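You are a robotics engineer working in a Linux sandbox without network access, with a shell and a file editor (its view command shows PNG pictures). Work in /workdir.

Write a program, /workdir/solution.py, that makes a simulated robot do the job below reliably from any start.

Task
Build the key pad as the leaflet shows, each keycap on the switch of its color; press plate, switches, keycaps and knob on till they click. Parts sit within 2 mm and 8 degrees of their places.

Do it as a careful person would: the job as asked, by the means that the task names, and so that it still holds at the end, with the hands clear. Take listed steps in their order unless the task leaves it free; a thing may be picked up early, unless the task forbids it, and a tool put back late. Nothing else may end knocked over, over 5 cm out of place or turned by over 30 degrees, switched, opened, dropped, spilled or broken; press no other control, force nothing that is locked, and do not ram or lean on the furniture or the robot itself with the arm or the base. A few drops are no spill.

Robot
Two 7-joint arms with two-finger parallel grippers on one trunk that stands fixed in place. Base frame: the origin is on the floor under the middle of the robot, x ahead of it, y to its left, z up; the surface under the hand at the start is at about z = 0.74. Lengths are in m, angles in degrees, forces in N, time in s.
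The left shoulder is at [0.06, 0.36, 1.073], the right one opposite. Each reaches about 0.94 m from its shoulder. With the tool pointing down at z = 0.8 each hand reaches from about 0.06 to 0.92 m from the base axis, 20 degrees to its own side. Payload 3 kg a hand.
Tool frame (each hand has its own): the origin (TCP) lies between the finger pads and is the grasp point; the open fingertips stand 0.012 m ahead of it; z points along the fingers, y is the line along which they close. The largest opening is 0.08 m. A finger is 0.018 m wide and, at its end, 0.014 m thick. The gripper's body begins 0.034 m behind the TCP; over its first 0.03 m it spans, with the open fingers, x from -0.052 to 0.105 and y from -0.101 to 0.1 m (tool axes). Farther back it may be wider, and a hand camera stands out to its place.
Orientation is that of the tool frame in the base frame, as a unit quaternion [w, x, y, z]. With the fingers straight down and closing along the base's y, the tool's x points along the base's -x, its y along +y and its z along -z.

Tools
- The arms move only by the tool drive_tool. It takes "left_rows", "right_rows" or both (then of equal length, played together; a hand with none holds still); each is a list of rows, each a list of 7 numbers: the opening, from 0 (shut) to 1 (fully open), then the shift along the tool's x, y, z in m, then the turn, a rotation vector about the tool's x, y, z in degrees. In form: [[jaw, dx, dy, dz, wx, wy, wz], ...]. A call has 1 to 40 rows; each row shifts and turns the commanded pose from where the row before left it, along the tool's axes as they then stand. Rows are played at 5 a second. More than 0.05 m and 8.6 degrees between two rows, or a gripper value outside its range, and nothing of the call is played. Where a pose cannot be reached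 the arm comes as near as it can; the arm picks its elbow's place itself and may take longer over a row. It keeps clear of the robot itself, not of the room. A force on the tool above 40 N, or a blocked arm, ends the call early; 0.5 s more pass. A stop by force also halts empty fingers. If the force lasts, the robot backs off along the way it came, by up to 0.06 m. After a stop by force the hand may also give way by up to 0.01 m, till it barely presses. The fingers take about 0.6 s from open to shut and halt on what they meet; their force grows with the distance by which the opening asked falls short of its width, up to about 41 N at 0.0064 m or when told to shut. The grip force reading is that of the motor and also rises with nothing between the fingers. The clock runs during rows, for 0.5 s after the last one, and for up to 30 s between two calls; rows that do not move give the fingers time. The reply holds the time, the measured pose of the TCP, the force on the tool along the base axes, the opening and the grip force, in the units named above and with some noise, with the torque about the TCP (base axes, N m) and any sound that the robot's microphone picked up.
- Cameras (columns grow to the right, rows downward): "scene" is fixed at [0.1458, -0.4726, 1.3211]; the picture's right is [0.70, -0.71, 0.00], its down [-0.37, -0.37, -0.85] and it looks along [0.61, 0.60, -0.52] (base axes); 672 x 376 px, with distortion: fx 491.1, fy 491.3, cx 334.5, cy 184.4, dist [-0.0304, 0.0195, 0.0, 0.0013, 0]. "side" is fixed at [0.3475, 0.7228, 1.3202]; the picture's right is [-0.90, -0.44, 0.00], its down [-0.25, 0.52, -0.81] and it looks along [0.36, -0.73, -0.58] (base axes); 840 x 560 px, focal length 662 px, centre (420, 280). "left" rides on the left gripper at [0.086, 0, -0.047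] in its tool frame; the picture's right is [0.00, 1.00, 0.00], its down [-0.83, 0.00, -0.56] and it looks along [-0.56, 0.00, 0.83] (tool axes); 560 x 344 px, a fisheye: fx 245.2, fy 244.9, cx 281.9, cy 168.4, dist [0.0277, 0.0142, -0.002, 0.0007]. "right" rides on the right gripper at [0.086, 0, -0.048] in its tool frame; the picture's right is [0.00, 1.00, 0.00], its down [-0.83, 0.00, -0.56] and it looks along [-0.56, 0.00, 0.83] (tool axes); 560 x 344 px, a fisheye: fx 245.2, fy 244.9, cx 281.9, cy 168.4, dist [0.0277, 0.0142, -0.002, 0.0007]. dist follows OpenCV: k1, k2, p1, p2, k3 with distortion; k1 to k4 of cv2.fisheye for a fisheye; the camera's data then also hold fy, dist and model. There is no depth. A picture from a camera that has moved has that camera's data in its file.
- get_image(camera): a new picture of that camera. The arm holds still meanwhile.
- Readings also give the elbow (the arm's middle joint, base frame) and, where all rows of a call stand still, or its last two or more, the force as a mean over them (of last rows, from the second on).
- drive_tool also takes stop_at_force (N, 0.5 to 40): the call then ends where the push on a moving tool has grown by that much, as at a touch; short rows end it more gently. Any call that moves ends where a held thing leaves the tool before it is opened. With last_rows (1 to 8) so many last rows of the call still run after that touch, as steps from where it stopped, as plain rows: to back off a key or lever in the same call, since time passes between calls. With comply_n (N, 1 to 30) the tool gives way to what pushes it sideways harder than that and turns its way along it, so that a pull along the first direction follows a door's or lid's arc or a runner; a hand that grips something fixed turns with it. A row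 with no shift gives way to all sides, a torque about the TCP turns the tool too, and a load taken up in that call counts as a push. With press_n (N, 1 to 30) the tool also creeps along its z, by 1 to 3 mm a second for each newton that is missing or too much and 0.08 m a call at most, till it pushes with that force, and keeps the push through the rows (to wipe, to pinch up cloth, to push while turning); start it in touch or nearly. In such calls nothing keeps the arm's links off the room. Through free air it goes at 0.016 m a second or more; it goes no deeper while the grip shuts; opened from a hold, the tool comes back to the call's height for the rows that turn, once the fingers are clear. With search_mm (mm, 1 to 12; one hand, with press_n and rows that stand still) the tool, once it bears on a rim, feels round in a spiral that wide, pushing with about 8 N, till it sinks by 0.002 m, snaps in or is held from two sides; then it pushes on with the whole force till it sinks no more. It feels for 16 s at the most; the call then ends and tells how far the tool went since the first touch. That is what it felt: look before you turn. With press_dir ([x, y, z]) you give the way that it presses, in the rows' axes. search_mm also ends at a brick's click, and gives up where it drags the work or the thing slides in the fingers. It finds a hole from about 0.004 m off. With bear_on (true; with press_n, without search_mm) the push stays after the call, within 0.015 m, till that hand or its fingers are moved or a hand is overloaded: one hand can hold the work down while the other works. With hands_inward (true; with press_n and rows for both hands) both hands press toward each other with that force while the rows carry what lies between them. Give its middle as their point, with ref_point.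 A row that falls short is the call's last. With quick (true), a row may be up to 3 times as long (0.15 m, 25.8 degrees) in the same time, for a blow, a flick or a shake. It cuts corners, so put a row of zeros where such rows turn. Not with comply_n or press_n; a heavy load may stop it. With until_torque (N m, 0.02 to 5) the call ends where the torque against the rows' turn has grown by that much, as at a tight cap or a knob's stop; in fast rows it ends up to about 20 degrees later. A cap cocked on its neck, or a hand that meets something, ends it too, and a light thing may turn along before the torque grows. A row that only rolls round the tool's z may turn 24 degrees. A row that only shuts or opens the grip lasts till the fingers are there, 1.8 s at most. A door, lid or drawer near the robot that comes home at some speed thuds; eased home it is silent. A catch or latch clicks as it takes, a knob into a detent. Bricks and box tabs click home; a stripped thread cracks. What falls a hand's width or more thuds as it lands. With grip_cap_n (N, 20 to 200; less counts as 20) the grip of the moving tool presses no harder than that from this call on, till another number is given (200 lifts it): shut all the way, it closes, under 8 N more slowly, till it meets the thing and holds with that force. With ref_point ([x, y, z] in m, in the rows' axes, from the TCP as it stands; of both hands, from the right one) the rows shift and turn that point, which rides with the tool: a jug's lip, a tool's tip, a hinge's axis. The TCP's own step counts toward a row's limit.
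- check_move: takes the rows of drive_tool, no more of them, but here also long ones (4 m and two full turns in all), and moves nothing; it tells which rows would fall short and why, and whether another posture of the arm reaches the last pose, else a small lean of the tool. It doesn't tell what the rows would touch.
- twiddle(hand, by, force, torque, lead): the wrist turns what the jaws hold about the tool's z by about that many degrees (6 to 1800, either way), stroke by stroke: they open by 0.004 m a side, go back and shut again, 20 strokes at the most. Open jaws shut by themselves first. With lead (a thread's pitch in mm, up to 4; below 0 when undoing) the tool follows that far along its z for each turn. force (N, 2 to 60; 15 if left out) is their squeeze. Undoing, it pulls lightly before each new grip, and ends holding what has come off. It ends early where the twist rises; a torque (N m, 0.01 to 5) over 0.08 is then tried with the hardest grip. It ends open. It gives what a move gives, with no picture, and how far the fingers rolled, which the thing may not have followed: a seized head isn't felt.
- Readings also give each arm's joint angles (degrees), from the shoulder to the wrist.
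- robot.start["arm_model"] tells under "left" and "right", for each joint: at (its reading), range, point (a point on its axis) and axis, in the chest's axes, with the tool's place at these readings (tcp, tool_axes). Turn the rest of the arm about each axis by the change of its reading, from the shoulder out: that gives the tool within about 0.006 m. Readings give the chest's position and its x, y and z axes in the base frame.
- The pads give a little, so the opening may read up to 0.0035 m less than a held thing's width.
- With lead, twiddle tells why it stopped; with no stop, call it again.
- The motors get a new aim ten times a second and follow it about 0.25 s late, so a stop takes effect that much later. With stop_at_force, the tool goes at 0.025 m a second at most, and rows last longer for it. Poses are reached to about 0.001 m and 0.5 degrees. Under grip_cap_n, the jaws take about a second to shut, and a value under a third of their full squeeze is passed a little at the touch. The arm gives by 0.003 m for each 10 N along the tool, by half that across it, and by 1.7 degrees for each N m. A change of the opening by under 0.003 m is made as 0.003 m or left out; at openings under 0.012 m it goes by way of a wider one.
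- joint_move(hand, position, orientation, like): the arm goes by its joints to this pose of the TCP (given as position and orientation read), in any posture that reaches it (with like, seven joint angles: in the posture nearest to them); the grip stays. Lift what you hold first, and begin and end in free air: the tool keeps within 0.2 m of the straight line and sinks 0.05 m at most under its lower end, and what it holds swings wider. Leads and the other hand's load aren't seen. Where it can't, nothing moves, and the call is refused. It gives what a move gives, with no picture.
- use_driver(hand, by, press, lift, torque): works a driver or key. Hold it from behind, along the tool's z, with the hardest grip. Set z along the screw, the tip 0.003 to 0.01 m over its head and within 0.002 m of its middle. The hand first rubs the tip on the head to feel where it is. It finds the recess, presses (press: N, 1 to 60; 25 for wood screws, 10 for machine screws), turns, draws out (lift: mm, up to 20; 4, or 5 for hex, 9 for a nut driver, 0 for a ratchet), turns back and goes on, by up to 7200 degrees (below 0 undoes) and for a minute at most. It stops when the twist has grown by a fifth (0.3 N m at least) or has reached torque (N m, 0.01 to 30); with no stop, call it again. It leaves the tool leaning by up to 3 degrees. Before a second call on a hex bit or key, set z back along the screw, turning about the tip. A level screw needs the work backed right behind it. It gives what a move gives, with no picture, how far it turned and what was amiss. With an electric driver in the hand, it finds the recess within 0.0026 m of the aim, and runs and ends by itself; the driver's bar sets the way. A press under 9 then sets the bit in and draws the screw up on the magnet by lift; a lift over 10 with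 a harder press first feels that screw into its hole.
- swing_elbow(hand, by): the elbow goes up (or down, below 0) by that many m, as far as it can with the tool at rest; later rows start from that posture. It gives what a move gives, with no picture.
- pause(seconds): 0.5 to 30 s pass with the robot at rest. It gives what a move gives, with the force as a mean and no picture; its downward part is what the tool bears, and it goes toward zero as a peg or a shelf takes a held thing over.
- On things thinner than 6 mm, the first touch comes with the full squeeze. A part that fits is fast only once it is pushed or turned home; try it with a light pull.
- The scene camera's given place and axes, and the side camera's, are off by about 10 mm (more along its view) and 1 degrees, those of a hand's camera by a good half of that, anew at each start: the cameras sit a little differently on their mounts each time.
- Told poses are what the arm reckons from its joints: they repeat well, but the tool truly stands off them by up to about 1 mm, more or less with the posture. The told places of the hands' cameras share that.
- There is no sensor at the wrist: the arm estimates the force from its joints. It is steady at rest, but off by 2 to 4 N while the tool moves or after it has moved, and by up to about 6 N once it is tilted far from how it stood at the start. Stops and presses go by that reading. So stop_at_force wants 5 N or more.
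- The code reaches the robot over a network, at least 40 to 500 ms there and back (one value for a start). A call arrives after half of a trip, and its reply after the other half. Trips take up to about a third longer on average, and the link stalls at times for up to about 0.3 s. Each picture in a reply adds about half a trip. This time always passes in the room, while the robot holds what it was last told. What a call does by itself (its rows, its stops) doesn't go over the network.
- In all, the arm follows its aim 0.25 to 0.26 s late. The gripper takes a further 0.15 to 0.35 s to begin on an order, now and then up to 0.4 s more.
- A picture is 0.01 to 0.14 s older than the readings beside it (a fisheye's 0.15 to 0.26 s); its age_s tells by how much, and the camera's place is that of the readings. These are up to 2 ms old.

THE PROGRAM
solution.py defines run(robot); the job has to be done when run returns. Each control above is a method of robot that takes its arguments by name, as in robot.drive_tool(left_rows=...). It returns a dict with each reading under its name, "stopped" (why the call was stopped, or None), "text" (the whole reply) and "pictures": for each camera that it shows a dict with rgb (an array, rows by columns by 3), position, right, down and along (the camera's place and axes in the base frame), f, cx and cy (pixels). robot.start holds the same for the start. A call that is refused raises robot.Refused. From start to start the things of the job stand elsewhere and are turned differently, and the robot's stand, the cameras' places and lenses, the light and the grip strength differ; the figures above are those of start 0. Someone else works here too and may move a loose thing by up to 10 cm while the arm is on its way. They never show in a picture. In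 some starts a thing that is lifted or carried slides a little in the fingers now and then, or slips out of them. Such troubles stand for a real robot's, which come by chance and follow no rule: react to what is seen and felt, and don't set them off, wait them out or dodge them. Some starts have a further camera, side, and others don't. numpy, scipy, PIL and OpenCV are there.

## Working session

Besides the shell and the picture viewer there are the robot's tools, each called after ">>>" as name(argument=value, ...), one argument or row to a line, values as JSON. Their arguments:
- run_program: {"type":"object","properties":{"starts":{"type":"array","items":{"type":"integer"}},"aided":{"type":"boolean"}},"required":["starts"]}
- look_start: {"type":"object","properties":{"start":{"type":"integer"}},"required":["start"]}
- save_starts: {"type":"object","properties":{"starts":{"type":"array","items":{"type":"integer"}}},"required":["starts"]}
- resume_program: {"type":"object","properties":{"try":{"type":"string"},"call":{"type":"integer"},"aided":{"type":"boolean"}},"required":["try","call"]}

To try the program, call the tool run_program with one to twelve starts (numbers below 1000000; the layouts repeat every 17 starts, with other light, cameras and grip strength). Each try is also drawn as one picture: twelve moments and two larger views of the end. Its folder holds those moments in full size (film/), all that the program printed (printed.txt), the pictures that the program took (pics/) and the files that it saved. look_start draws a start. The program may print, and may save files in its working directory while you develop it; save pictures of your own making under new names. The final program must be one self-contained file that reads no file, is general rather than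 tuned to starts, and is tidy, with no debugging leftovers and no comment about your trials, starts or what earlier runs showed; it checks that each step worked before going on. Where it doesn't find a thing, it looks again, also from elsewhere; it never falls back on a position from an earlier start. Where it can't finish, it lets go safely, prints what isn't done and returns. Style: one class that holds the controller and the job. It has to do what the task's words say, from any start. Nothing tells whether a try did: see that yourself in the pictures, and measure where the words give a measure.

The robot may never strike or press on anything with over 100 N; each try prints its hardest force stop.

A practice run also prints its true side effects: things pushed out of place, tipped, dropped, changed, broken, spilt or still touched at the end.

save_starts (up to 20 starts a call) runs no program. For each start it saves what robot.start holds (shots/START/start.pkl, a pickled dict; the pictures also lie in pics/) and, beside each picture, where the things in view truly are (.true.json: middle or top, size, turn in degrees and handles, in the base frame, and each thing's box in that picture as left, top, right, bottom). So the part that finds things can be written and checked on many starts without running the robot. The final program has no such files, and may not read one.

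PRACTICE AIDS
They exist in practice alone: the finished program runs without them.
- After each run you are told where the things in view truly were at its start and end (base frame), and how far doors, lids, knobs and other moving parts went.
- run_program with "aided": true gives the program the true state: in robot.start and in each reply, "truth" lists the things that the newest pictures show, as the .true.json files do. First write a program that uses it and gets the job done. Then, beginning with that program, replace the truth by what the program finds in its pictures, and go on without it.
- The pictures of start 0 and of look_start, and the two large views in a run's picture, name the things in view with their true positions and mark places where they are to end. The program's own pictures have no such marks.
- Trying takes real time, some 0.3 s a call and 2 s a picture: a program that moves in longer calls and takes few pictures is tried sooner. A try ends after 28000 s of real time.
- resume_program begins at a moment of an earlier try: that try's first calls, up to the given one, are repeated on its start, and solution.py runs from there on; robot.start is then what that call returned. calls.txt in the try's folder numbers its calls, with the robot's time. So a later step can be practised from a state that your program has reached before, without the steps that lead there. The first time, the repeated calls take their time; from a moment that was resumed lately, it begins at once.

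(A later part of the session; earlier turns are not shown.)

```bash
cd /workdir && sed -n 420,500p src/g_grasp.py; cat src/h_job.py src/z_run.py; cat src/d_space.py
```

```text
            fit([part], [view], (1.5, 1.5, 1.5, 4, 4, 2), (), (8, 5, 3, 2, 1.5))
        part = max(tries, key=lambda part: part.score)
        seen = relative(part, view.tool)
        if held.kind not in HEART:
            if part.score < 0.7:
                raise RuntimeError(f"it is not plain to see how the {held.name} is held")
            held.p, held.R = seen.p, seen.R
        return seen, part.score

    def aim(self):
        pose = self.seat_pose(self.arm.held)
        if not pose:
            raise RuntimeError(f"the seat of the {self.arm.held.name} is out of reach")
        return pose

    def line_up(self):
        """Brings the held part over its seat and looks at both; gives the hand's pose with the part seated."""
        for again in range(3):
            pose, views = self.aim(), []
            if self.pad == "base" or again:
                side = np.sign((pose.p - self.tool().p) @ pose.R[:, 1]) * (-1) ** again
                views = [self.sight(self.pad, (10, 100 * side, 65), yaw_and_lean(pose.R)[0])]
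            self.travel(raised(self.aim(), 35 * MM))
            views.append(self.look())
            self.check_hold(views[-1])
            if self.track(self.pad, views):
                return self.aim()
        raise RuntimeError("the pad is not where it was")

    def is_seated(self, name, views):
        """Whether the views show that a part lies in its seat, pressed home or not."""
        part, small = self.things[name], self.things[name].kind in HEART
        if norm(part.p - self.seat_of(part).p) > 15 * MM or small and not self.track(self.pad, views):
            return False
        off = relative(part, self.seat_of(part))
        if not small:
            return off.p[2] < FITS[name].caught and tilt_of(part.R) < 1.1 and abs(yaw_of(off.R)) < 8
        return (norm(off.p[:2]) < 2 * MM and off.p[2] < FITS[part.kind].caught + 0.8 * MM and tilt_of(off.R) < 12
                and (name == "knob" or abs(wrap(yaw_of(off.R), 90)) < 8))

    def note_fitted(self, name):
        """From now on a part belongs to the pad."""
        seat, pad = self.seat_of(self.things.pop(name)), self.things[self.pad]
        if name == "plate":
            seat.load = [relative(part, seat) for part in with_load(self.things.pop("base"))]
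            self.things[name], self.pad = seat, name
        else:
            pad.load = pad.load + [relative(seat, pad)]
        self.todo.remove(name)

    def finish(self, name):
        """Presses home a part that lies in its seat. The board only lies on the posts."""
        part, pad = self.things[name], self.things[self.pad]
        if part.kind not in HEART:
            pad.p, pad.R = np.r_[part.p[:2], pad.p[2]], rot("z", yaw_of(part.R))
        if name != "board" and not self.press(part) and self.spare_clicks() < 1:
            raise RuntimeError(f"the {name} doesn't click in")
        self.note_fitted(name)

    def insert(self):
        """Puts the held part into its seat. If it doesn't click in from the fingers, it is left lying there."""
        held, sizes, clicks = self.arm.held, FITS[self.arm.held.kind], self.clicks
        held.chances -= 1
        pose = self.line_up()
        rolled = held.kind == "keycap" and tilt_of(placed(held, pose).R) > ROLL / 2
        if rolled:
            height = self.feel_stem(pose)
            sunk = self.feel_in(pose, height + 3 * MM, height - 1.5 * MM)
        else:
            sunk = self.feel_in(pose, sizes.clear, sizes.caught)
            if held.kind in HEART and (self.clicks == clicks or self.spare_clicks() < 1):
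                sunk = self.push(pose) or held.kind != "switch" and self.tool().p[2] - pose.p[2] < sizes.caught
        if not sunk:
            held.refused = True
            raise RuntimeError(f"the {held.name} doesn't go in")
        self.things[held.name] = self.release(3.4 * MM if held.colour else 6 * MM)
        if self.clicks > clicks:
            self.note_fitted(held.name)
        elif rolled:
            self.things[held.name].R = self.seat_of(held).R

    # ------------------------------------------------------------------------ the job

    def prepare(self):
        """The builder gets to know its camera, the large parts with their tray, and the table's height."""
        views, name = self.calibrate("plate"), self.arm.name + " tray"
        trays = [body("tray", self.things[name].p, self.things[name].R @ rot("z", swing)) for swing in (0, 90)]
        for tray in trays:
            fit([tray], views, (15, 15, 3, 0.3, 0.3, 4), self.others(name), (24, 16, 12, 8, 5, 3, 2))
        self.things[name] = max(trays, key=lambda tray: tray.score)
        self.things[name].load = [body("ribs", 0 * UP)]
        self.locate("base", heading(self.things["base"].p - self.arm.shoulder))
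        self.arm.level = self.things["table"].p[2] = self.things["base"].p[2]

    def orient(self):
        """The base is the same both ways round: the way that suits the arm better is taken."""
        base, costs = self.things["base"], []
        for _ in range(2):
            base.R = base.R @ rot("z", 180)
            grips = [self.plan_grip(name, self.arms) for name in ("board", "plate")]
            costs.append((sum(grip.cost if grip else 100 for grip in grips) + 60 * (not self.can_work_on(base)), base.R))
        base.R = min(costs, key=lambda cost: cost[0])[1]

    def redo_board(self):
        """The board has to be put on anew: if the plate won't go on, it may have been pushed out of its seat."""
        base = self.things["base"]
        self.things["board"], base.load = with_load(base)[1], []
        self.todo.insert(0, "board")
        self.doubted = True

    def advance(self, name):
        """Makes the next step toward fitting a part: finding, taking, moving or righting it, putting it in."""
        held = self.arm.held
        if held and held.name == name and held.chances:
            self.insert()
        elif held:
            self.set_down()
            if held.name == "plate" and held.refused:
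                self.redo_board()
        elif self.pad == "base" and not self.can_work_on(self.things["base"], STRETCH + 0.006):
            self.move_base()
        elif name in self.things:
            self.take(name)
        else:
            self.hunt(name)

    def recover(self):
        """Draws the hand up if it is near something."""
        if not self.is_free(self.tool(), self.obstacles(), 1):
            self.shift(25 * MM * UP, step=6 * MM)

    def attempt(self, step, *details):
        """Makes a step; tells whether it went well."""
        try:
            step(*details)
            return True
        except (RuntimeError, self.robot.Refused) as trouble:
            print(f"Trouble: {trouble}.")
            if step != self.recover:
                self.attempt(self.recover)
            return False

    def build(self):
        """Follows the leaflet's steps for as long as they succeed."""
        self.attempt(self.survey)
        for step in (self.prepare, self.read_leaflet):
            if not any(self.attempt(step) for _ in range(3)):
                return
        self.orient()
        # Of the second row's keycaps the middle one comes last: that leaves room for the fingers at the outer ones.
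        self.todo = (["board", "plate"] + [f"{colour} switch" for colour in self.colours]
                     + [f"{self.colours[key]} keycap" for key in (0, 1, 2, 3, 5, 4)] + ["knob"])
        while self.todo and self.spent[self.todo[0]] < PATIENCE:
            self.spent[self.todo[0]] += 1
            self.attempt(self.advance, self.todo[0])

    def leave(self):
        """Sets down what is still held, clears the hand away and says how the job stands."""
        if self.arm.held:
            self.attempt(self.set_down)
        self.attempt(self.park)
        print("Not done: " + ", ".join(self.todo) + "." if self.todo else "The key pad is built.")


def run(robot):
    builder = KeyPadBuilder(robot)
    builder.build()
    builder.leave()


# ---------------------------------------------------------------------------- room to move

# In mm: the gripper's body, its camera, the flange and the last link; the forearm with its bulge; the upper arm.
HAND_BULK = [((-46, -101, -110), (33, 101, -34)), ((33, -20, -46), (86, 20, -34)), ((-52, -20, -100), (106, 20, -46)),
             slab(50, 90, -150, -105), slab(50, 50, -270, -150)]
FOREARM_BULK = [((-390, -60, -62), (50, 60, 62)), ((-220, -130, -55), (50, 0, 55))]
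UPPER_ARM_BULK = ((0, -110, -68), (380, 110, 68))


def finger_boxes(tool, narrow, wide):
    """The room that the fingers take between two openings."""
    a, b = narrow / 2 / MM, wide / 2 / MM
    return [box(tool, (-w, s * (a + inner), z0), (w, s * (b + outer), z1)) for s in (-1, 1)
            for w, inner, outer, z0, z1 in ((9, 0, 14, -8, TIP / MM), (11, 4, 30, -40, -6))]


def clearance(boxes, obstacles, far=30 * MM):
    """The least gap between some boxes and a stack of others, below 0 where they overlap."""
    (pa, Ra, ha), (pb, Rb, hb) = stack(boxes), obstacles
    outside = np.abs(np.einsum("nmi,mij->nmj", pa[:, None] - pb, Rb)) - hb
    i, j = np.nonzero(norm(np.maximum(outside, 0)) - norm(ha)[:, None] < far)
    if not len(i):
        return far
    a, b = Ra[i].transpose(0, 2, 1), Rb[j].transpose(0, 2, 1)
    axes = np.concatenate([a, b, np.cross(a[:, :, None], b[:, None]).reshape(-1, 9, 3)], 1)
    size = norm(axes)
    apart = (np.abs(axes @ (pa[i] - pb[j])[..., None]) - np.abs(axes @ Ra[i]) @ ha[i][..., None]
             - np.abs(axes @ Rb[j]) @ hb[j][..., None])[..., 0]
    return min(far, np.where(size > 0.02, apart / np.maximum(size, 0.02), -1).max(1).min())


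def pointing(yaw, lean=(0, 0, 0)):
    """The tool's axes: down, turned by yaw (at 0 its camera is toward the robot), then leant."""
    return turn(lean) @ rot("z", yaw) @ TOOL_DOWN


def yaw_and_lean(R):
    axis = np.cross(-UP, R[:, 2])
    lean = unit(axis) * np.arctan2(norm(axis), -R[2, 2])
    return yaw_of(turn(-lean) @ R @ TOOL_DOWN), lean


def describe_arm(name, start):
    """An arm's measures, and the place of its camera in the tool's frame."""
    model = start["arm_model"][name]
    points = np.array(model["point"])
    chest = np.array(start["chest position"])
    back = (points[4] - model["tcp"]) @ np.array(model["tool_axes"][2])
    twist = np.sort(np.array(model["range"][6]) * -np.sign(np.dot(model["axis"][6], model["tool_axes"][2])))
    return Record(name=name, shoulder=chest + points[1], upper=norm(points[3] - points[1]),
                  fore=norm(points[4] - points[3]), length=-back, twist=twist,
                  offset=np.sqrt(norm(points[4] - model["tcp"]) ** 2 - back ** 2),
                  side=np.sign(points[1][1]), mount=np.zeros(6), level=None, jaw=1.0, held=None, view=None)


def posture(arm, tool):
    """How the arm stands, elbow up, at a pose of the tool: stretch, bend of the wrist, twist of the last joint, links."""
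    z = tool.R[:, 2]
    flange = tool.p - arm.length * z
    forearm = unit(flange - arm.shoulder)
    for _ in range(3):
        pivot = unit(np.cross(forearm, z))
        wrist = flange - arm.offset * np.cross(z, pivot)
        stretch = norm(wrist - arm.shoulder)
        line = (wrist - arm.shoulder) / stretch
        along = (stretch ** 2 + arm.upper ** 2 - arm.fore ** 2) / (2 * stretch)
        elbow = arm.shoulder + line * along + unit(UP - line * line[2]) * np.sqrt(max(arm.upper ** 2 - along ** 2, 0))
        forearm = unit(unit(wrist - elbow) - 0.2 * UP)
    middle = arm.twist.mean()
    twist = middle + wrap(-np.degrees(np.arctan2(*(pivot @ tool.R)[:2])) - middle)
    upper = unit(elbow - arm.shoulder)
    outward = unit(np.cross(UP, upper))
    links = [box(body("link", wrist, np.array([forearm, pivot * arm.side, np.cross(forearm, pivot)]).T), *corners)
             for corners in FOREARM_BULK]
    links.append(box(body("link", arm.shoulder, np.array([upper, outward, np.cross(upper, outward)]).T), *UPPER_ARM_BULK))
    return Record(stretch=stretch, bend=np.cross(forearm, z) @ outward, twist=twist, links=links, elbow=elbow)


def between(arm, a, b, shift, angle):
    """Poses from one to another in bounded steps, turning the way that the last joint allows."""
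    (yaw_a, lean_a), (yaw_b, lean_b) = yaw_and_lean(a.R), yaw_and_lean(b.R)
    twist = posture(arm, b).twist - posture(arm, a).twist
    swing = twist + wrap(yaw_b - yaw_a - twist)
    count = int(max(norm(b.p - a.p) / shift, np.hypot(swing, np.degrees(norm(lean_b - lean_a))) / angle)) + 1
    return [body("tool", a.p + s * (b.p - a.p), pointing(yaw_a + s * swing, lean_a + s * (lean_b - lean_a)))
            for s in np.arange(1, count + 1) / count]


def lowest(boxes):
    middles, R, half = stack(boxes)
    return (middles[:, 2] - (np.abs(R[:, 2]) * half).sum(1)).min()


def rightings(held):
    """The leans of the tool about its closing line, those first at which what it holds is most upright."""
    return sorted(range(LEANS[0], LEANS[1] + 1, 2), key=lambda lean: tilt_of(TOOL_DOWN @ rot("y", lean) @ held.R))


def grips_of(part):
    """The ways to take a part, with their costs. With a square grip it can be put into its seat."""
    sizes, large, upright = FITS[part.kind], part.kind not in HEART, tilt_of(part.R) < 25
    swings = range(0, 360, 180 if large else 15 if part.kind == "knob" else 90)
    shifts = (0, 12, -12, 25, -25, 38, -38) if large else (0, 2, -2, 4, -4, 7, -7)
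    skews = (0, 6, -6, 12, -12, 18, -18) if large and upright else (0, 18, -18, 35, -35) if part.kind in TAPERS else (0,)
    loose = sizes.depths[1:] if large else sizes.depths if upright else np.array([2.5, 1, -0.6]) * MM
    if upright and part.kind == "switch":
        loose = [3.3 * MM, *loose]
    grips = []
    for swing, skew, lean in product(swings, skews, (0, -8, 8, -15, 15, -22, 22, 26, 30, 38, *LEANS)):
        R = part.R @ rot("z", swing) @ TOOL_DOWN
        slant = 0 if upright else np.degrees(np.arcsin(abs(R[2, 1])))
        if slant > (8 if part.kind == "knob" else 46):
            continue
        R = (R if upright else pointing(heading(R[:, 1]) - 90)) @ rot("x" if large else "z", skew) @ rot("y", lean)
        up = part.R[:, 2] @ R
        pitch = np.degrees(np.arctan2(up[0], -up[2]))
        cost = (abs(skew) + slant) / 4 + (abs(lean) / 12 if upright else max(pitch - LEANS[1], LEANS[0] - pitch, 0) / 2)
        width = sizes.width * (1 if part.kind == "knob" else np.abs(R[:, 1] @ part.R) @ [1, 1, 0.8 * (not large)])
        ahead, aside, tips = R[:, 2], (part.R if large else R)[:, 0], part.p + part.R[:, 2] * sizes.waist
        if large:
            tips = tips + ahead * abs(ahead @ part.R[:, 1]) * sizes.width / 2
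        elif upright:
            # Leaning fingers grip with their lowest corner, so that has to come toward the part's middle.
            ahead, aside, slope = -part.R[:, 2], np.cross(R[:, 1], -part.R[:, 2]), R[:, 2] - up[2] * part.R[:, 2]
            tips = tips + 9 * MM * (slope - norm(slope) * ahead)
        exact = sizes.depths if upright and lean == skew == 0 else []
        for (rank, depth), shift in product([*enumerate(exact), *enumerate(loose, len(exact))], shifts):
            grips.append(Record(p=tips + ahead * depth + aside * shift * MM - TIP * R[:, 2], R=R, span=width,
                                width=min(sizes.width, width), middle=sizes.waist * UP,
                                deeper=large * (sizes.depths[0] - depth), square=rank < len(exact) and abs(shift) != 7,
                                awkward=not large and (skew != 0 or upright and abs(lean) > 15),
                                cost=cost + rank * (1 + abs(lean) / 8) + abs(shift) / (15 if large else 2)))
    for swing, lean in product(range(0, 360, 90), (0, -15, 15) if part.kind == "board" else ()):
        R, middle = part.R @ rot("z", swing) @ TOOL_DOWN @ rot("y", lean), SHAFT + 4 * MM * UP
        grips.append(Record(p=part.p + part.R @ middle + R[:, 2] * ((2 - abs(lean) / 7) * MM - TIP), R=R, width=14 * MM,
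                            span=14 * MM, middle=middle, deeper=0, square=False, awkward=False, cost=abs(lean) / 5))
    return grips


def gripped(part, tool, middle):
    """A part in the tool's frame, once the fingers have centred a point of it and turned its sides their way."""
    held = relative(part, tool)
    centred = (held.p + held.R @ middle) * [1, 0, 1]
    if part.kind != "knob":
        side = max((sign * axis for axis in held.R.T[:2] for sign in (1, -1)), key=lambda axis: axis[1])
        held.R = turn(unit(np.cross(side, [0, 1, 0])) * np.arccos(min(side[1], 1))) @ held.R
    held.p = centred - held.R @ middle
    return held
```

```bash
cd /workdir && cat src/e_move.py src/f_look.py
```

```text
# ---------------------------------------------------------------------------- the robot and its job

class KeyPadBuilder:
    """Controls the robot and builds the key pad. A step that goes wrong raises RuntimeError."""

    def __init__(self, robot):
        self.robot = robot
        self.readings = dict(robot.start)
        self.arms = [describe_arm(name, robot.start) for name in ("left", "right")]
        self.arm = self.builder = self.arms[0]
        self.things = {"table": body("table", TABLE * UP)}
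        self.pad = "base"
        self.colours = []
        self.todo = ["the whole pad"]
        self.bad_grips, self.tries, self.doubted = [], 0, False
        self.clicks, self.pops, self.spent = 0, 0, Counter()
        self.chance = np.random.default_rng(0)

    # ------------------------------------------------------------------------ moving

    def tool(self):
        w, x, y, z = self.readings[self.arm.name + "_orientation"]
        return body("tool", self.readings[self.arm.name + "_position"], Rotation.from_quat([x, y, z, w]).as_matrix())

    def width(self):
        return self.readings[self.arm.name + "_gripper_width"]

    def force(self):
        name = self.arm.name
        return np.array(self.readings.get(name + "_mean force", self.readings[name + "_ft_force"]))

    def call(self, control, **arguments):
        """Uses one of the robot's controls; counts the clicks of parts going home and the pops of parts coming loose."""
        reply = getattr(self.robot, control)(**arguments)
        heard = " ".join(line for line in reply["text"].splitlines() if line.startswith("heard"))
        self.clicks += heard.count("snap") + heard.count("click")
        self.pops += heard.count("pop")
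        return reply

    def play(self, poses, rest, **options):
        """Drives the hand through the poses, then rests for some rows; tells whether a force stopped it."""
        rows, last = [], self.tool()
        for pose in poses + [poses[-1] if poses else last] * rest:
            step = relative(pose, last)
            rows.append([self.arm.jaw, *step.p.tolist(), *np.degrees(turn_of(step.R)).tolist()])
            last = pose
        for first in range(0, len(rows), 40):
            self.readings = self.call("drive_tool", **{self.arm.name + "_rows": rows[first:first + 40]}, **options)
            stopped = self.readings["stopped"]
            if stopped and "left the tool" in stopped:
                self.note_loss()
            if stopped:
                return True
        return False

    def note_loss(self):
        """The held part has left the fingers: it is to be looked for under them."""
        if self.arm.held:
            part = placed(self.arm.held, self.tool())
            self.things[part.name] = body(part.kind, [*part.p[:2], TABLE + 3 * MM], rot("z", yaw_of(part.R)), part.colour)
            self.arm.held = None
            raise RuntimeError(f"the {part.name} has slipped out of the fingers")

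    def go(self, goal, step=10 * MM, rest=2, **options):
        """A short straight move. It is made in whole millimetres, as the arm rounds its aim to them."""
        start = self.tool()
        R = goal.R if norm(turn_of(start.R.T @ goal.R)) > 0.007 else start.R
        end = body("tool", start.p + np.round(goal.p - start.p, 3), R)
        return self.play(between(self.arm, start, end, step, 6), rest, **options)

    def shift(self, way, **options):
        tool = self.tool()
        return self.go(body("tool", tool.p + way, tool.R), **options)

    def settle(self, goal):
        """Comes as near to a pose as the arm can aim."""
        for leeway in (0.6, 0.6, 0.6, 0.7, 0.8, 1):
            if self.go(goal, 5 * MM):
                raise RuntimeError("the hand has met something on its way")
            if np.abs(self.tool().p - goal.p).max() < leeway * MM:
                return

    def set_jaw(self, opening, rest=5):
        self.arm.jaw = float(np.clip(opening / OPENING, 0, 1))
        self.play([], rest)

    def obstacles(self, *but):
        return stack(boxes_of(*(part for name, thing in self.things.items() if name not in but
                                for part in with_load(thing))))

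    def in_reach(self, arm, pose, obstacles, stretch=STRETCH):
        """Whether an arm can take a pose, with its links and the gripper's body clear of everything."""
        stand = posture(arm, pose)
        return (stand.stretch < stretch and stand.bend > 0.05 and arm.twist[0] + 8 < stand.twist < arm.twist[1] - 8
                and clearance([box(pose, *corners) for corners in HAND_BULK] + stand.links, obstacles, 5 * MM) > 4 * MM)

    def held_boxes(self, pose):
        return boxes_of(placed(self.arm.held, pose)) if self.arm.held else []

    def front_boxes(self, pose, play):
        """The room that the fingers take if they open by some play, with what they hold."""
        return finger_boxes(pose, self.width(), self.width() + play) + self.held_boxes(pose)

    def is_free(self, pose, obstacles, stretch=STRETCH):
        """Whether the hand can pass a pose, with room to spare for its fingers and what they hold."""
        boxes = self.front_boxes(pose, max(self.arm.jaw * OPENING - self.width(), 0))
        return (lowest(boxes) > TABLE + 25 * MM and clearance(boxes, obstacles, 8 * MM) > 7 * MM
                and self.in_reach(self.arm, pose, obstacles, stretch))

    def raise_elbow(self):
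        """The elbow strays as the hand turns: this brings it back up, clear of the leaflet."""
        if norm(self.readings[self.arm.name + "_elbow"] - posture(self.arm, self.tool()).elbow) > 40 * MM:
            self.readings = self.call("swing_elbow", hand=self.arm.name, by=0.3)

    def travel(self, goal, rest=4):
        """Goes up as far as is needed, across, and down to a pose."""
        arm, start, obstacles = self.arm, self.tool(), self.obstacles()
        turning = abs(posture(arm, goal).twist - posture(arm, start).twist) > 45
        for level in np.arange(min(start.p[2], goal.p[2]), PARK[2] + 0.05, 8 * MM):
            a, b = (body("tool", [*pose.p[:2], max(pose.p[2], level)], pose.R) for pose in (start, goal))
            if all(self.is_free(pose, obstacles, STRETCH + 0.012) for pose in between(arm, a, b, 10 * MM, 6)[::-1]):
                break
        else:
            raise RuntimeError("there is no free way for the hand")
        stops = [start, raised(a, 0.03 * turning), raised(b, 0.03 * turning), goal]
        legs = [between(arm, first, last, 0.015 if arm.held else 0.035, 7.5) + [last]
                if norm(last.p - first.p) > 1e-4 or first is stops[1] else [] for first, last in zip(stops, stops[1:])]
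        for poses, rows in ((legs[0] + legs[1], 1), (legs[2], rest - 1)) if turning else ((sum(legs, []), rest - 1),):
            if self.play(poses, rows):
                raise RuntimeError("the hand has met something on its way")
            if rows == 1:
                self.raise_elbow()
        miss = relative(self.tool(), goal)
        if norm(miss.p) > 6 * MM or norm(turn_of(miss.R)) > 0.05:
            raise RuntimeError("the hand has not reached its aim")

    def park(self):
        self.travel(body("tool", PARK * [1, self.arm.side, 1], TOOL_DOWN), rest=2)

    def use(self, arm):
        """Lets one arm work; the other one makes room."""
        if arm is not self.arm:
            self.park()
            self.arm = arm
            self.things["table"].p[2] = arm.level or TABLE

    # ------------------------------------------------------------------------ looking

    def hand_view(self, picture):
        view, tool = make_view(picture), self.tool()
        set_mount(view, self.arm.mount)
        view.tool, view.blocks = tool, blinds(tool, self.width()) + self.held_boxes(tool)
        self.arm.view = view
        return view

    def look(self):
        return self.hand_view(self.call("get_image", camera=self.arm.name)["pictures"][self.arm.name])

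    def would_see(self, pose, points):
        """The share of the points that the hand's camera would show from a pose."""
        view = Record(**vars(self.arm.view))
        camera = placed(relative(body("camera", view.p, view.R), view.tool), pose)
        view.p, view.R = camera.p, camera.R
        blocks = blinds(pose, self.width()) + self.held_boxes(pose)
        return np.mean(in_picture(view, project(view, points), 12) & ~hidden(view.p, points, blocks))

    def view(self, point, at, yaw=None, lean=(0, 0, 0)):
        """Takes a picture with a point at a place (mm) in the tool's frame, or as near to that as can be."""
        yaw = yaw_and_lean(self.tool().R)[0] if yaw is None else yaw
        obstacles, inward = self.obstacles(), unit((self.arm.shoulder - point) * [1, 1, 0])
        points = ring(point, 12, 0, 6)[0]
        changes = product((0, 15, -15, 30, -30, 60, -60, 90, -90, 135, -135, 180), (0, 10, 20, 40, 70), (0, 15, 30, 50, 80, 120))
        for swing, up, back in sorted(changes, key=lambda change: abs(change[0]) + change[1] * 1.5 + change[2] * 1.2):
            R = pointing(yaw + swing) @ turn(np.radians(lean))
            pose = body("tool", point - R @ np.array(at) * MM + (up * UP + back * inward) * MM, R)
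            if self.is_free(pose, obstacles) and self.would_see(pose, points) == 1:
                self.travel(pose)
                return self.look()
        raise RuntimeError("there is no place to look from")

    def others(self, *but):
        """The things that can hide part of another."""
        return [part for name, thing in self.things.items() if name not in but and name != "table"
                for part in with_load(thing) if part.kind not in HEART or part.score or part is not thing]

    def survey(self):
        """Finds the leaflet, the trays and the large parts in the first pictures."""
        pictures = self.robot.start["pictures"]
        views = [make_view(pictures[name]) for name in ("scene", "side") if name in pictures]
        for self.arm in self.arms:
            views.append(self.hand_view(pictures[self.arm.name]))
        for kind, level in LEVELS.items():
            self.things[kind] = max((search(kind, view, ROOM[0] + level * UP, *ROOM[1:])[0]
                                     for view in (views if kind == "leaflet" else views[-2:])), key=lambda m: m.score)
        self.builder, self.helper = sorted(self.arms, key=lambda arm: norm(arm.shoulder - self.things["base"].p))
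        for arm in self.arms:
            tray = max(search("tray", arm.view, *ROOM, count=2), key=lambda tray: tray.p[1] * arm.side)
            self.things[arm.name + " tray"] = tray
        self.arm = self.helper
        self.use(self.builder)

    def match(self, name, view, span):
        """The pose of a large thing that lies within a span of where it was, or None."""
        old, table = self.things[name], self.things["table"].p[2]
        levels = [0] if old.kind not in FITS else [FITS[name].seat] if name == self.pad else np.array([4, 16, 28, 40]) * MM
        thing = max((search(old.kind, view, [*old.p[:2], table + level], (span, span), 2 * MM)[0] for level in levels),
                    key=lambda m: m.score)
        if old.kind == "base" and thing.R[:, 0] @ old.R[:, 0] < 0:
            thing.R = thing.R @ rot("z", 180)
        thing.load, likeness = old.load, thing.score
        lean = 6 if old.kind in ("board", "plate") else 1
        fit([thing], [view], (8, 8, 8, lean, lean, 4), self.others(name), (12, 8, 5, 3, 2))
        return thing if likeness > 0.5 and thing.score > 0.5 else None

    def track(self, name, views, slack=(3, 3, 2, 1, 1, 2)):
        """Refines the pose of a large thing; tells whether the views bear it out."""
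        thing = copy(self.things[name])
        fit([thing], views, slack, self.others(name), (8, 5, 3, 2, 1.5))
        if thing.score < 0.62 or thing.edges < 20:
            return False
        self.things[name] = thing
        return True

    def sight(self, name, at, yaw):
        """Gets a large thing into view. If it isn't where it was, it is looked for from higher up."""
        for height in (180, 300, 0):
            view = self.view(self.things[name].p, at, yaw)
            thing = self.match(name, view, 0.11)
            if thing and norm(thing.p - self.things[name].p) > 30 * MM:
                self.things[name] = thing
                view = self.view(thing.p, at, yaw)
                thing = self.match(name, view, 0.03)
            if thing:
                self.things[name] = thing
                return view
            if height:
                view = self.view(self.things[name].p, (20, at[1], height), yaw + height / 4)
                self.things[name] = self.match(name, view, height * MM) or self.things[name]
        raise RuntimeError(f"the {name} is not to be seen")

    def locate(self, name, yaw):
        """Measures the pose of a large thing from two sides."""
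        views = [self.sight(name, (10, 35, 85), yaw)]
        views.append(self.view(self.things[name].p, (10, -35, 85), yaw))
        if not self.track(name, views, (3, 3, 3, 3, 3, 2)):
            raise RuntimeError(f"the views of the {name} don't agree")
        return views

    def calibrate(self, name):
        """Finds how the hand's camera sits on its mount, from views all round the plate or a tray."""
        arm, height = self.arm, 75 if name == "plate" else 115
        arm.mount[:], yaw = 0, heading(self.things[name].p - arm.shoulder)
        views = [self.sight(name, (25, 0, height) if name == "plate" else (-10, 0, 160), yaw)]
        rough = self.things[name]
        for swing, aside, lean in ((20, 0, (0, 0, 0)), (75, 70, (0, 0, 0)), (75, -70, (0, 0, 0)), (110, 0, (18, 0, 0)),
                                   (180, -60, (0, 0, 0)), (180, 60, (0, 0, 0)), (140, 0, (-18, -15, 0))):
            views.append(self.view(rough.p, (25, aside, height), yaw - arm.side * swing, lean))
        for swing in (0, 90):
            thing, arm.mount[:] = body(rough.kind, rough.p, rough.R @ rot("z", swing)), 0
            for count in range(1, len(views) + 1):
                set_mount(views[count - 1], arm.mount)
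                fit([thing], views[:count], (8, 8, 8, 3, 3, 4), self.others(name), (16, 12, 8, 5, 3, 2, 1.5), arm.mount)
            if thing.score > 0.85:
                self.things[name] = thing
                return views
        raise RuntimeError(f"the views of the {name} don't agree")

    def read_leaflet(self):
        """Learns from the leaflet which colour goes where."""
        for height, aside in ((110, 0), (150, 30), (90, -30)):
            old = self.things["leaflet"]
            panel = old.p + old.R @ on_leaflet(np.zeros((1, 3)))[0]
            view = self.view(panel, (-20, aside, height), yaw_of(old.R) + 90)
            leaflet = search("leaflet", view, old.p, (0.11, 0.11), 2 * MM)[0]
            self.colours = colours_on(leaflet, view)
            if leaflet.score > 0.75 and self.colours:
                self.things["leaflet"] = leaflet
                self.track("leaflet", [view], (5, 5, 0.5, 0.1, 0.1, 3))
                return
        raise RuntimeError("the leaflet could not be read")

    def seeds(self, views, middle, span, large):
        """Places round a point where a small part may be, by colour (None for the knob)."""
        seeds, cell = {colour: [] for colour in [*HUES, None]}, 1.3 * MM
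        for level in (10, 18, 26, 34, 44):
            centre = np.array([*middle[:2], self.things["table"].p[2] + level * MM])
            if level > 18 and all(norm(thing.p - centre) > span + 0.08 for thing in large if thing.kind in FITS or
                                  thing.kind == "base"):
                break
            layouts = [(view, *lay_out(view, centre, span, cell, large)) for view in views]
            for colour in seeds:
                # A switch that lies on its head shows little of its colour.
                least = 0.1 if self.todo[0] == f"{colour} switch" else 0.3
                if colour or level > 10:
                    seeds[colour] += [(strength, centre + [*where * cell, 0 if colour else -8 * MM])
                                      for where, strength in spots(colour, layouts, cell, least)]
        return {colour: [seed for _, seed in sorted(found, key=lambda spot: -spot[0])[:8]]
                for colour, found in seeds.items()}

    def is_likely(self, part, fixed):
        """Whether a small part fits its views well enough and lies on something, not in it."""
        knob, lying = part.kind == "knob", tilt_of(part.R) % 135 > 45
        if part.score < 0.5 or part.cover < 0.3 + 0.1 * knob or part.worth < 1.05 + 0.1 * knob or knob and lying and self.todo[0] != "knob":
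            return False
        walls = stack(boxes_of(self.things["table"], *(other for other in fixed if other.kind != "board" or lying)))
        return (clearance(boxes_of(raised(part, 5 * MM)), walls) > -3 * MM
                and clearance(boxes_of(part), self.obstacles(part.name)) < 6 * MM)

    def follow_tray(self, name, views, span):
        """Keeps up with a tray, which may have been moved."""
        old, slack = self.things[name], (4, 4, 0.5, 0.1, 0.1, 2)
        if not self.track(name, views, slack):
            self.things[name] = self.match(name, views[-1], min(span, 0.11)) or old
            if not self.track(name, views, slack):
                self.things[name] = old

    def scan(self, views, middle, span):
        """Notes the loose small parts that some views show round a point; gives their names."""
        for arm in self.arms:
            if norm(self.things[arm.name + " tray"].p - middle) < span + 0.15:
                self.follow_tray(arm.name + " tray", views, span)
        loose = [thing for thing in self.things.values() if thing.kind in HEART]
        fixed, found = self.others(*(thing.name for thing in loose)), []
        # A keycap may hide its own switch.
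        shown = [part for part in fixed if part.kind != "switch" or self.todo[0] != f"{part.colour} keycap"]
        for colour, seeds in self.seeds(views, middle, span, shown).items():
            for seed in [heart(old) for old in loose if old.colour == colour and norm(old.p - middle) < span] + seeds:
                sure = [part for part in shown if part.kind in HEART] + [part for part in found if part.worth > 1.4]
                if any(in_line(part, seed, views) for part in sure if colour in (None, part.colour)):
                    continue
                part = identify(colour, seed, views, shown + [other for other in found if other.colour != colour])
                if part and part.name not in [other.name for other in fixed] and self.is_likely(part, shown):
                    rivals = [other.name for other in found if other.name == part.name or other.colour == colour
                              and (in_line(other, heart(part), views) or in_line(part, heart(other), views))]
                    if all(other.worth < part.worth for other in found if other.name in rivals):
                        found = [other for other in found if other.name not in rivals] + [part]
        for old in loose:
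            if any(norm(heart(old) - heart(part)) < 12 * MM for part in found):
                del self.things[old.name]
        for part in found:
            flat = body(part.kind, part.p, rot("z", yaw_of(part.R)), part.colour)
            fit([flat], views, (1, 1, 1, 0, 0, 3), shown + [other for other in found if other is not part], (3, 2, 1.5))
            self.things[part.name] = flat if tilt_of(part.R) < 20 and flat.score > part.score - 0.12 else part
        return [part.name for part in found]

    def inspect(self, name, yaw):
        """Looks closely at where a part is thought to be; gives the views if it is there."""
        point = heart(self.things[name])
        views = [self.view(point, at, yaw) for at in ((50, 45, 50), (25, -40, 50))]
        if name not in self.scan(views, point, 55 * MM):
            return None
        return views if norm(heart(self.things[name]) - point) < 15 * MM else self.inspect(name, yaw)

    def hunt(self, name):
        """Looks for a small part: first round where it was, then all over the table."""
        start = self.things.get(name, self.things[self.helper.name + " tray"]).p * [1, 1, 0] + TABLE * UP
        places = [np.array([x, y, TABLE]) for x in (0.45, 0.64, 0.83) for y in np.arange(-0.5, 0.51, 0.2)]
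        for place in [start] + sorted(places, key=lambda place: norm(place - start)):
            self.engage(min(self.arms, key=lambda arm: norm(arm.shoulder - place) - 0.08 * (arm is self.arm)))
            yaw = heading(place - self.arm.shoulder) + self.chance.uniform(-15, 15)
            try:
                views = [self.view(place, (-15, aside, 130), yaw + swing)
                         for aside, swing in ((50, 0), (-50, 0), (0, -90 * self.arm.side))]
            except RuntimeError:
                continue
            if name in self.scan(views, place, 0.17) and self.inspect(name, yaw):
                return
        self.spent[name] += PATIENCE / 4
        raise RuntimeError(f"the {name} is not to be found")

    def engage(self, arm):
        """Lets an arm work; before its first task the helper gets to know its camera and the small parts."""
        self.use(arm)
        if arm.level is None:
            name = arm.name + " tray"
            views = self.calibrate(name)
            arm.level = self.things["table"].p[2] = self.things[name].p[2]
            self.scan(views, self.things[name].p, 0.2)
```

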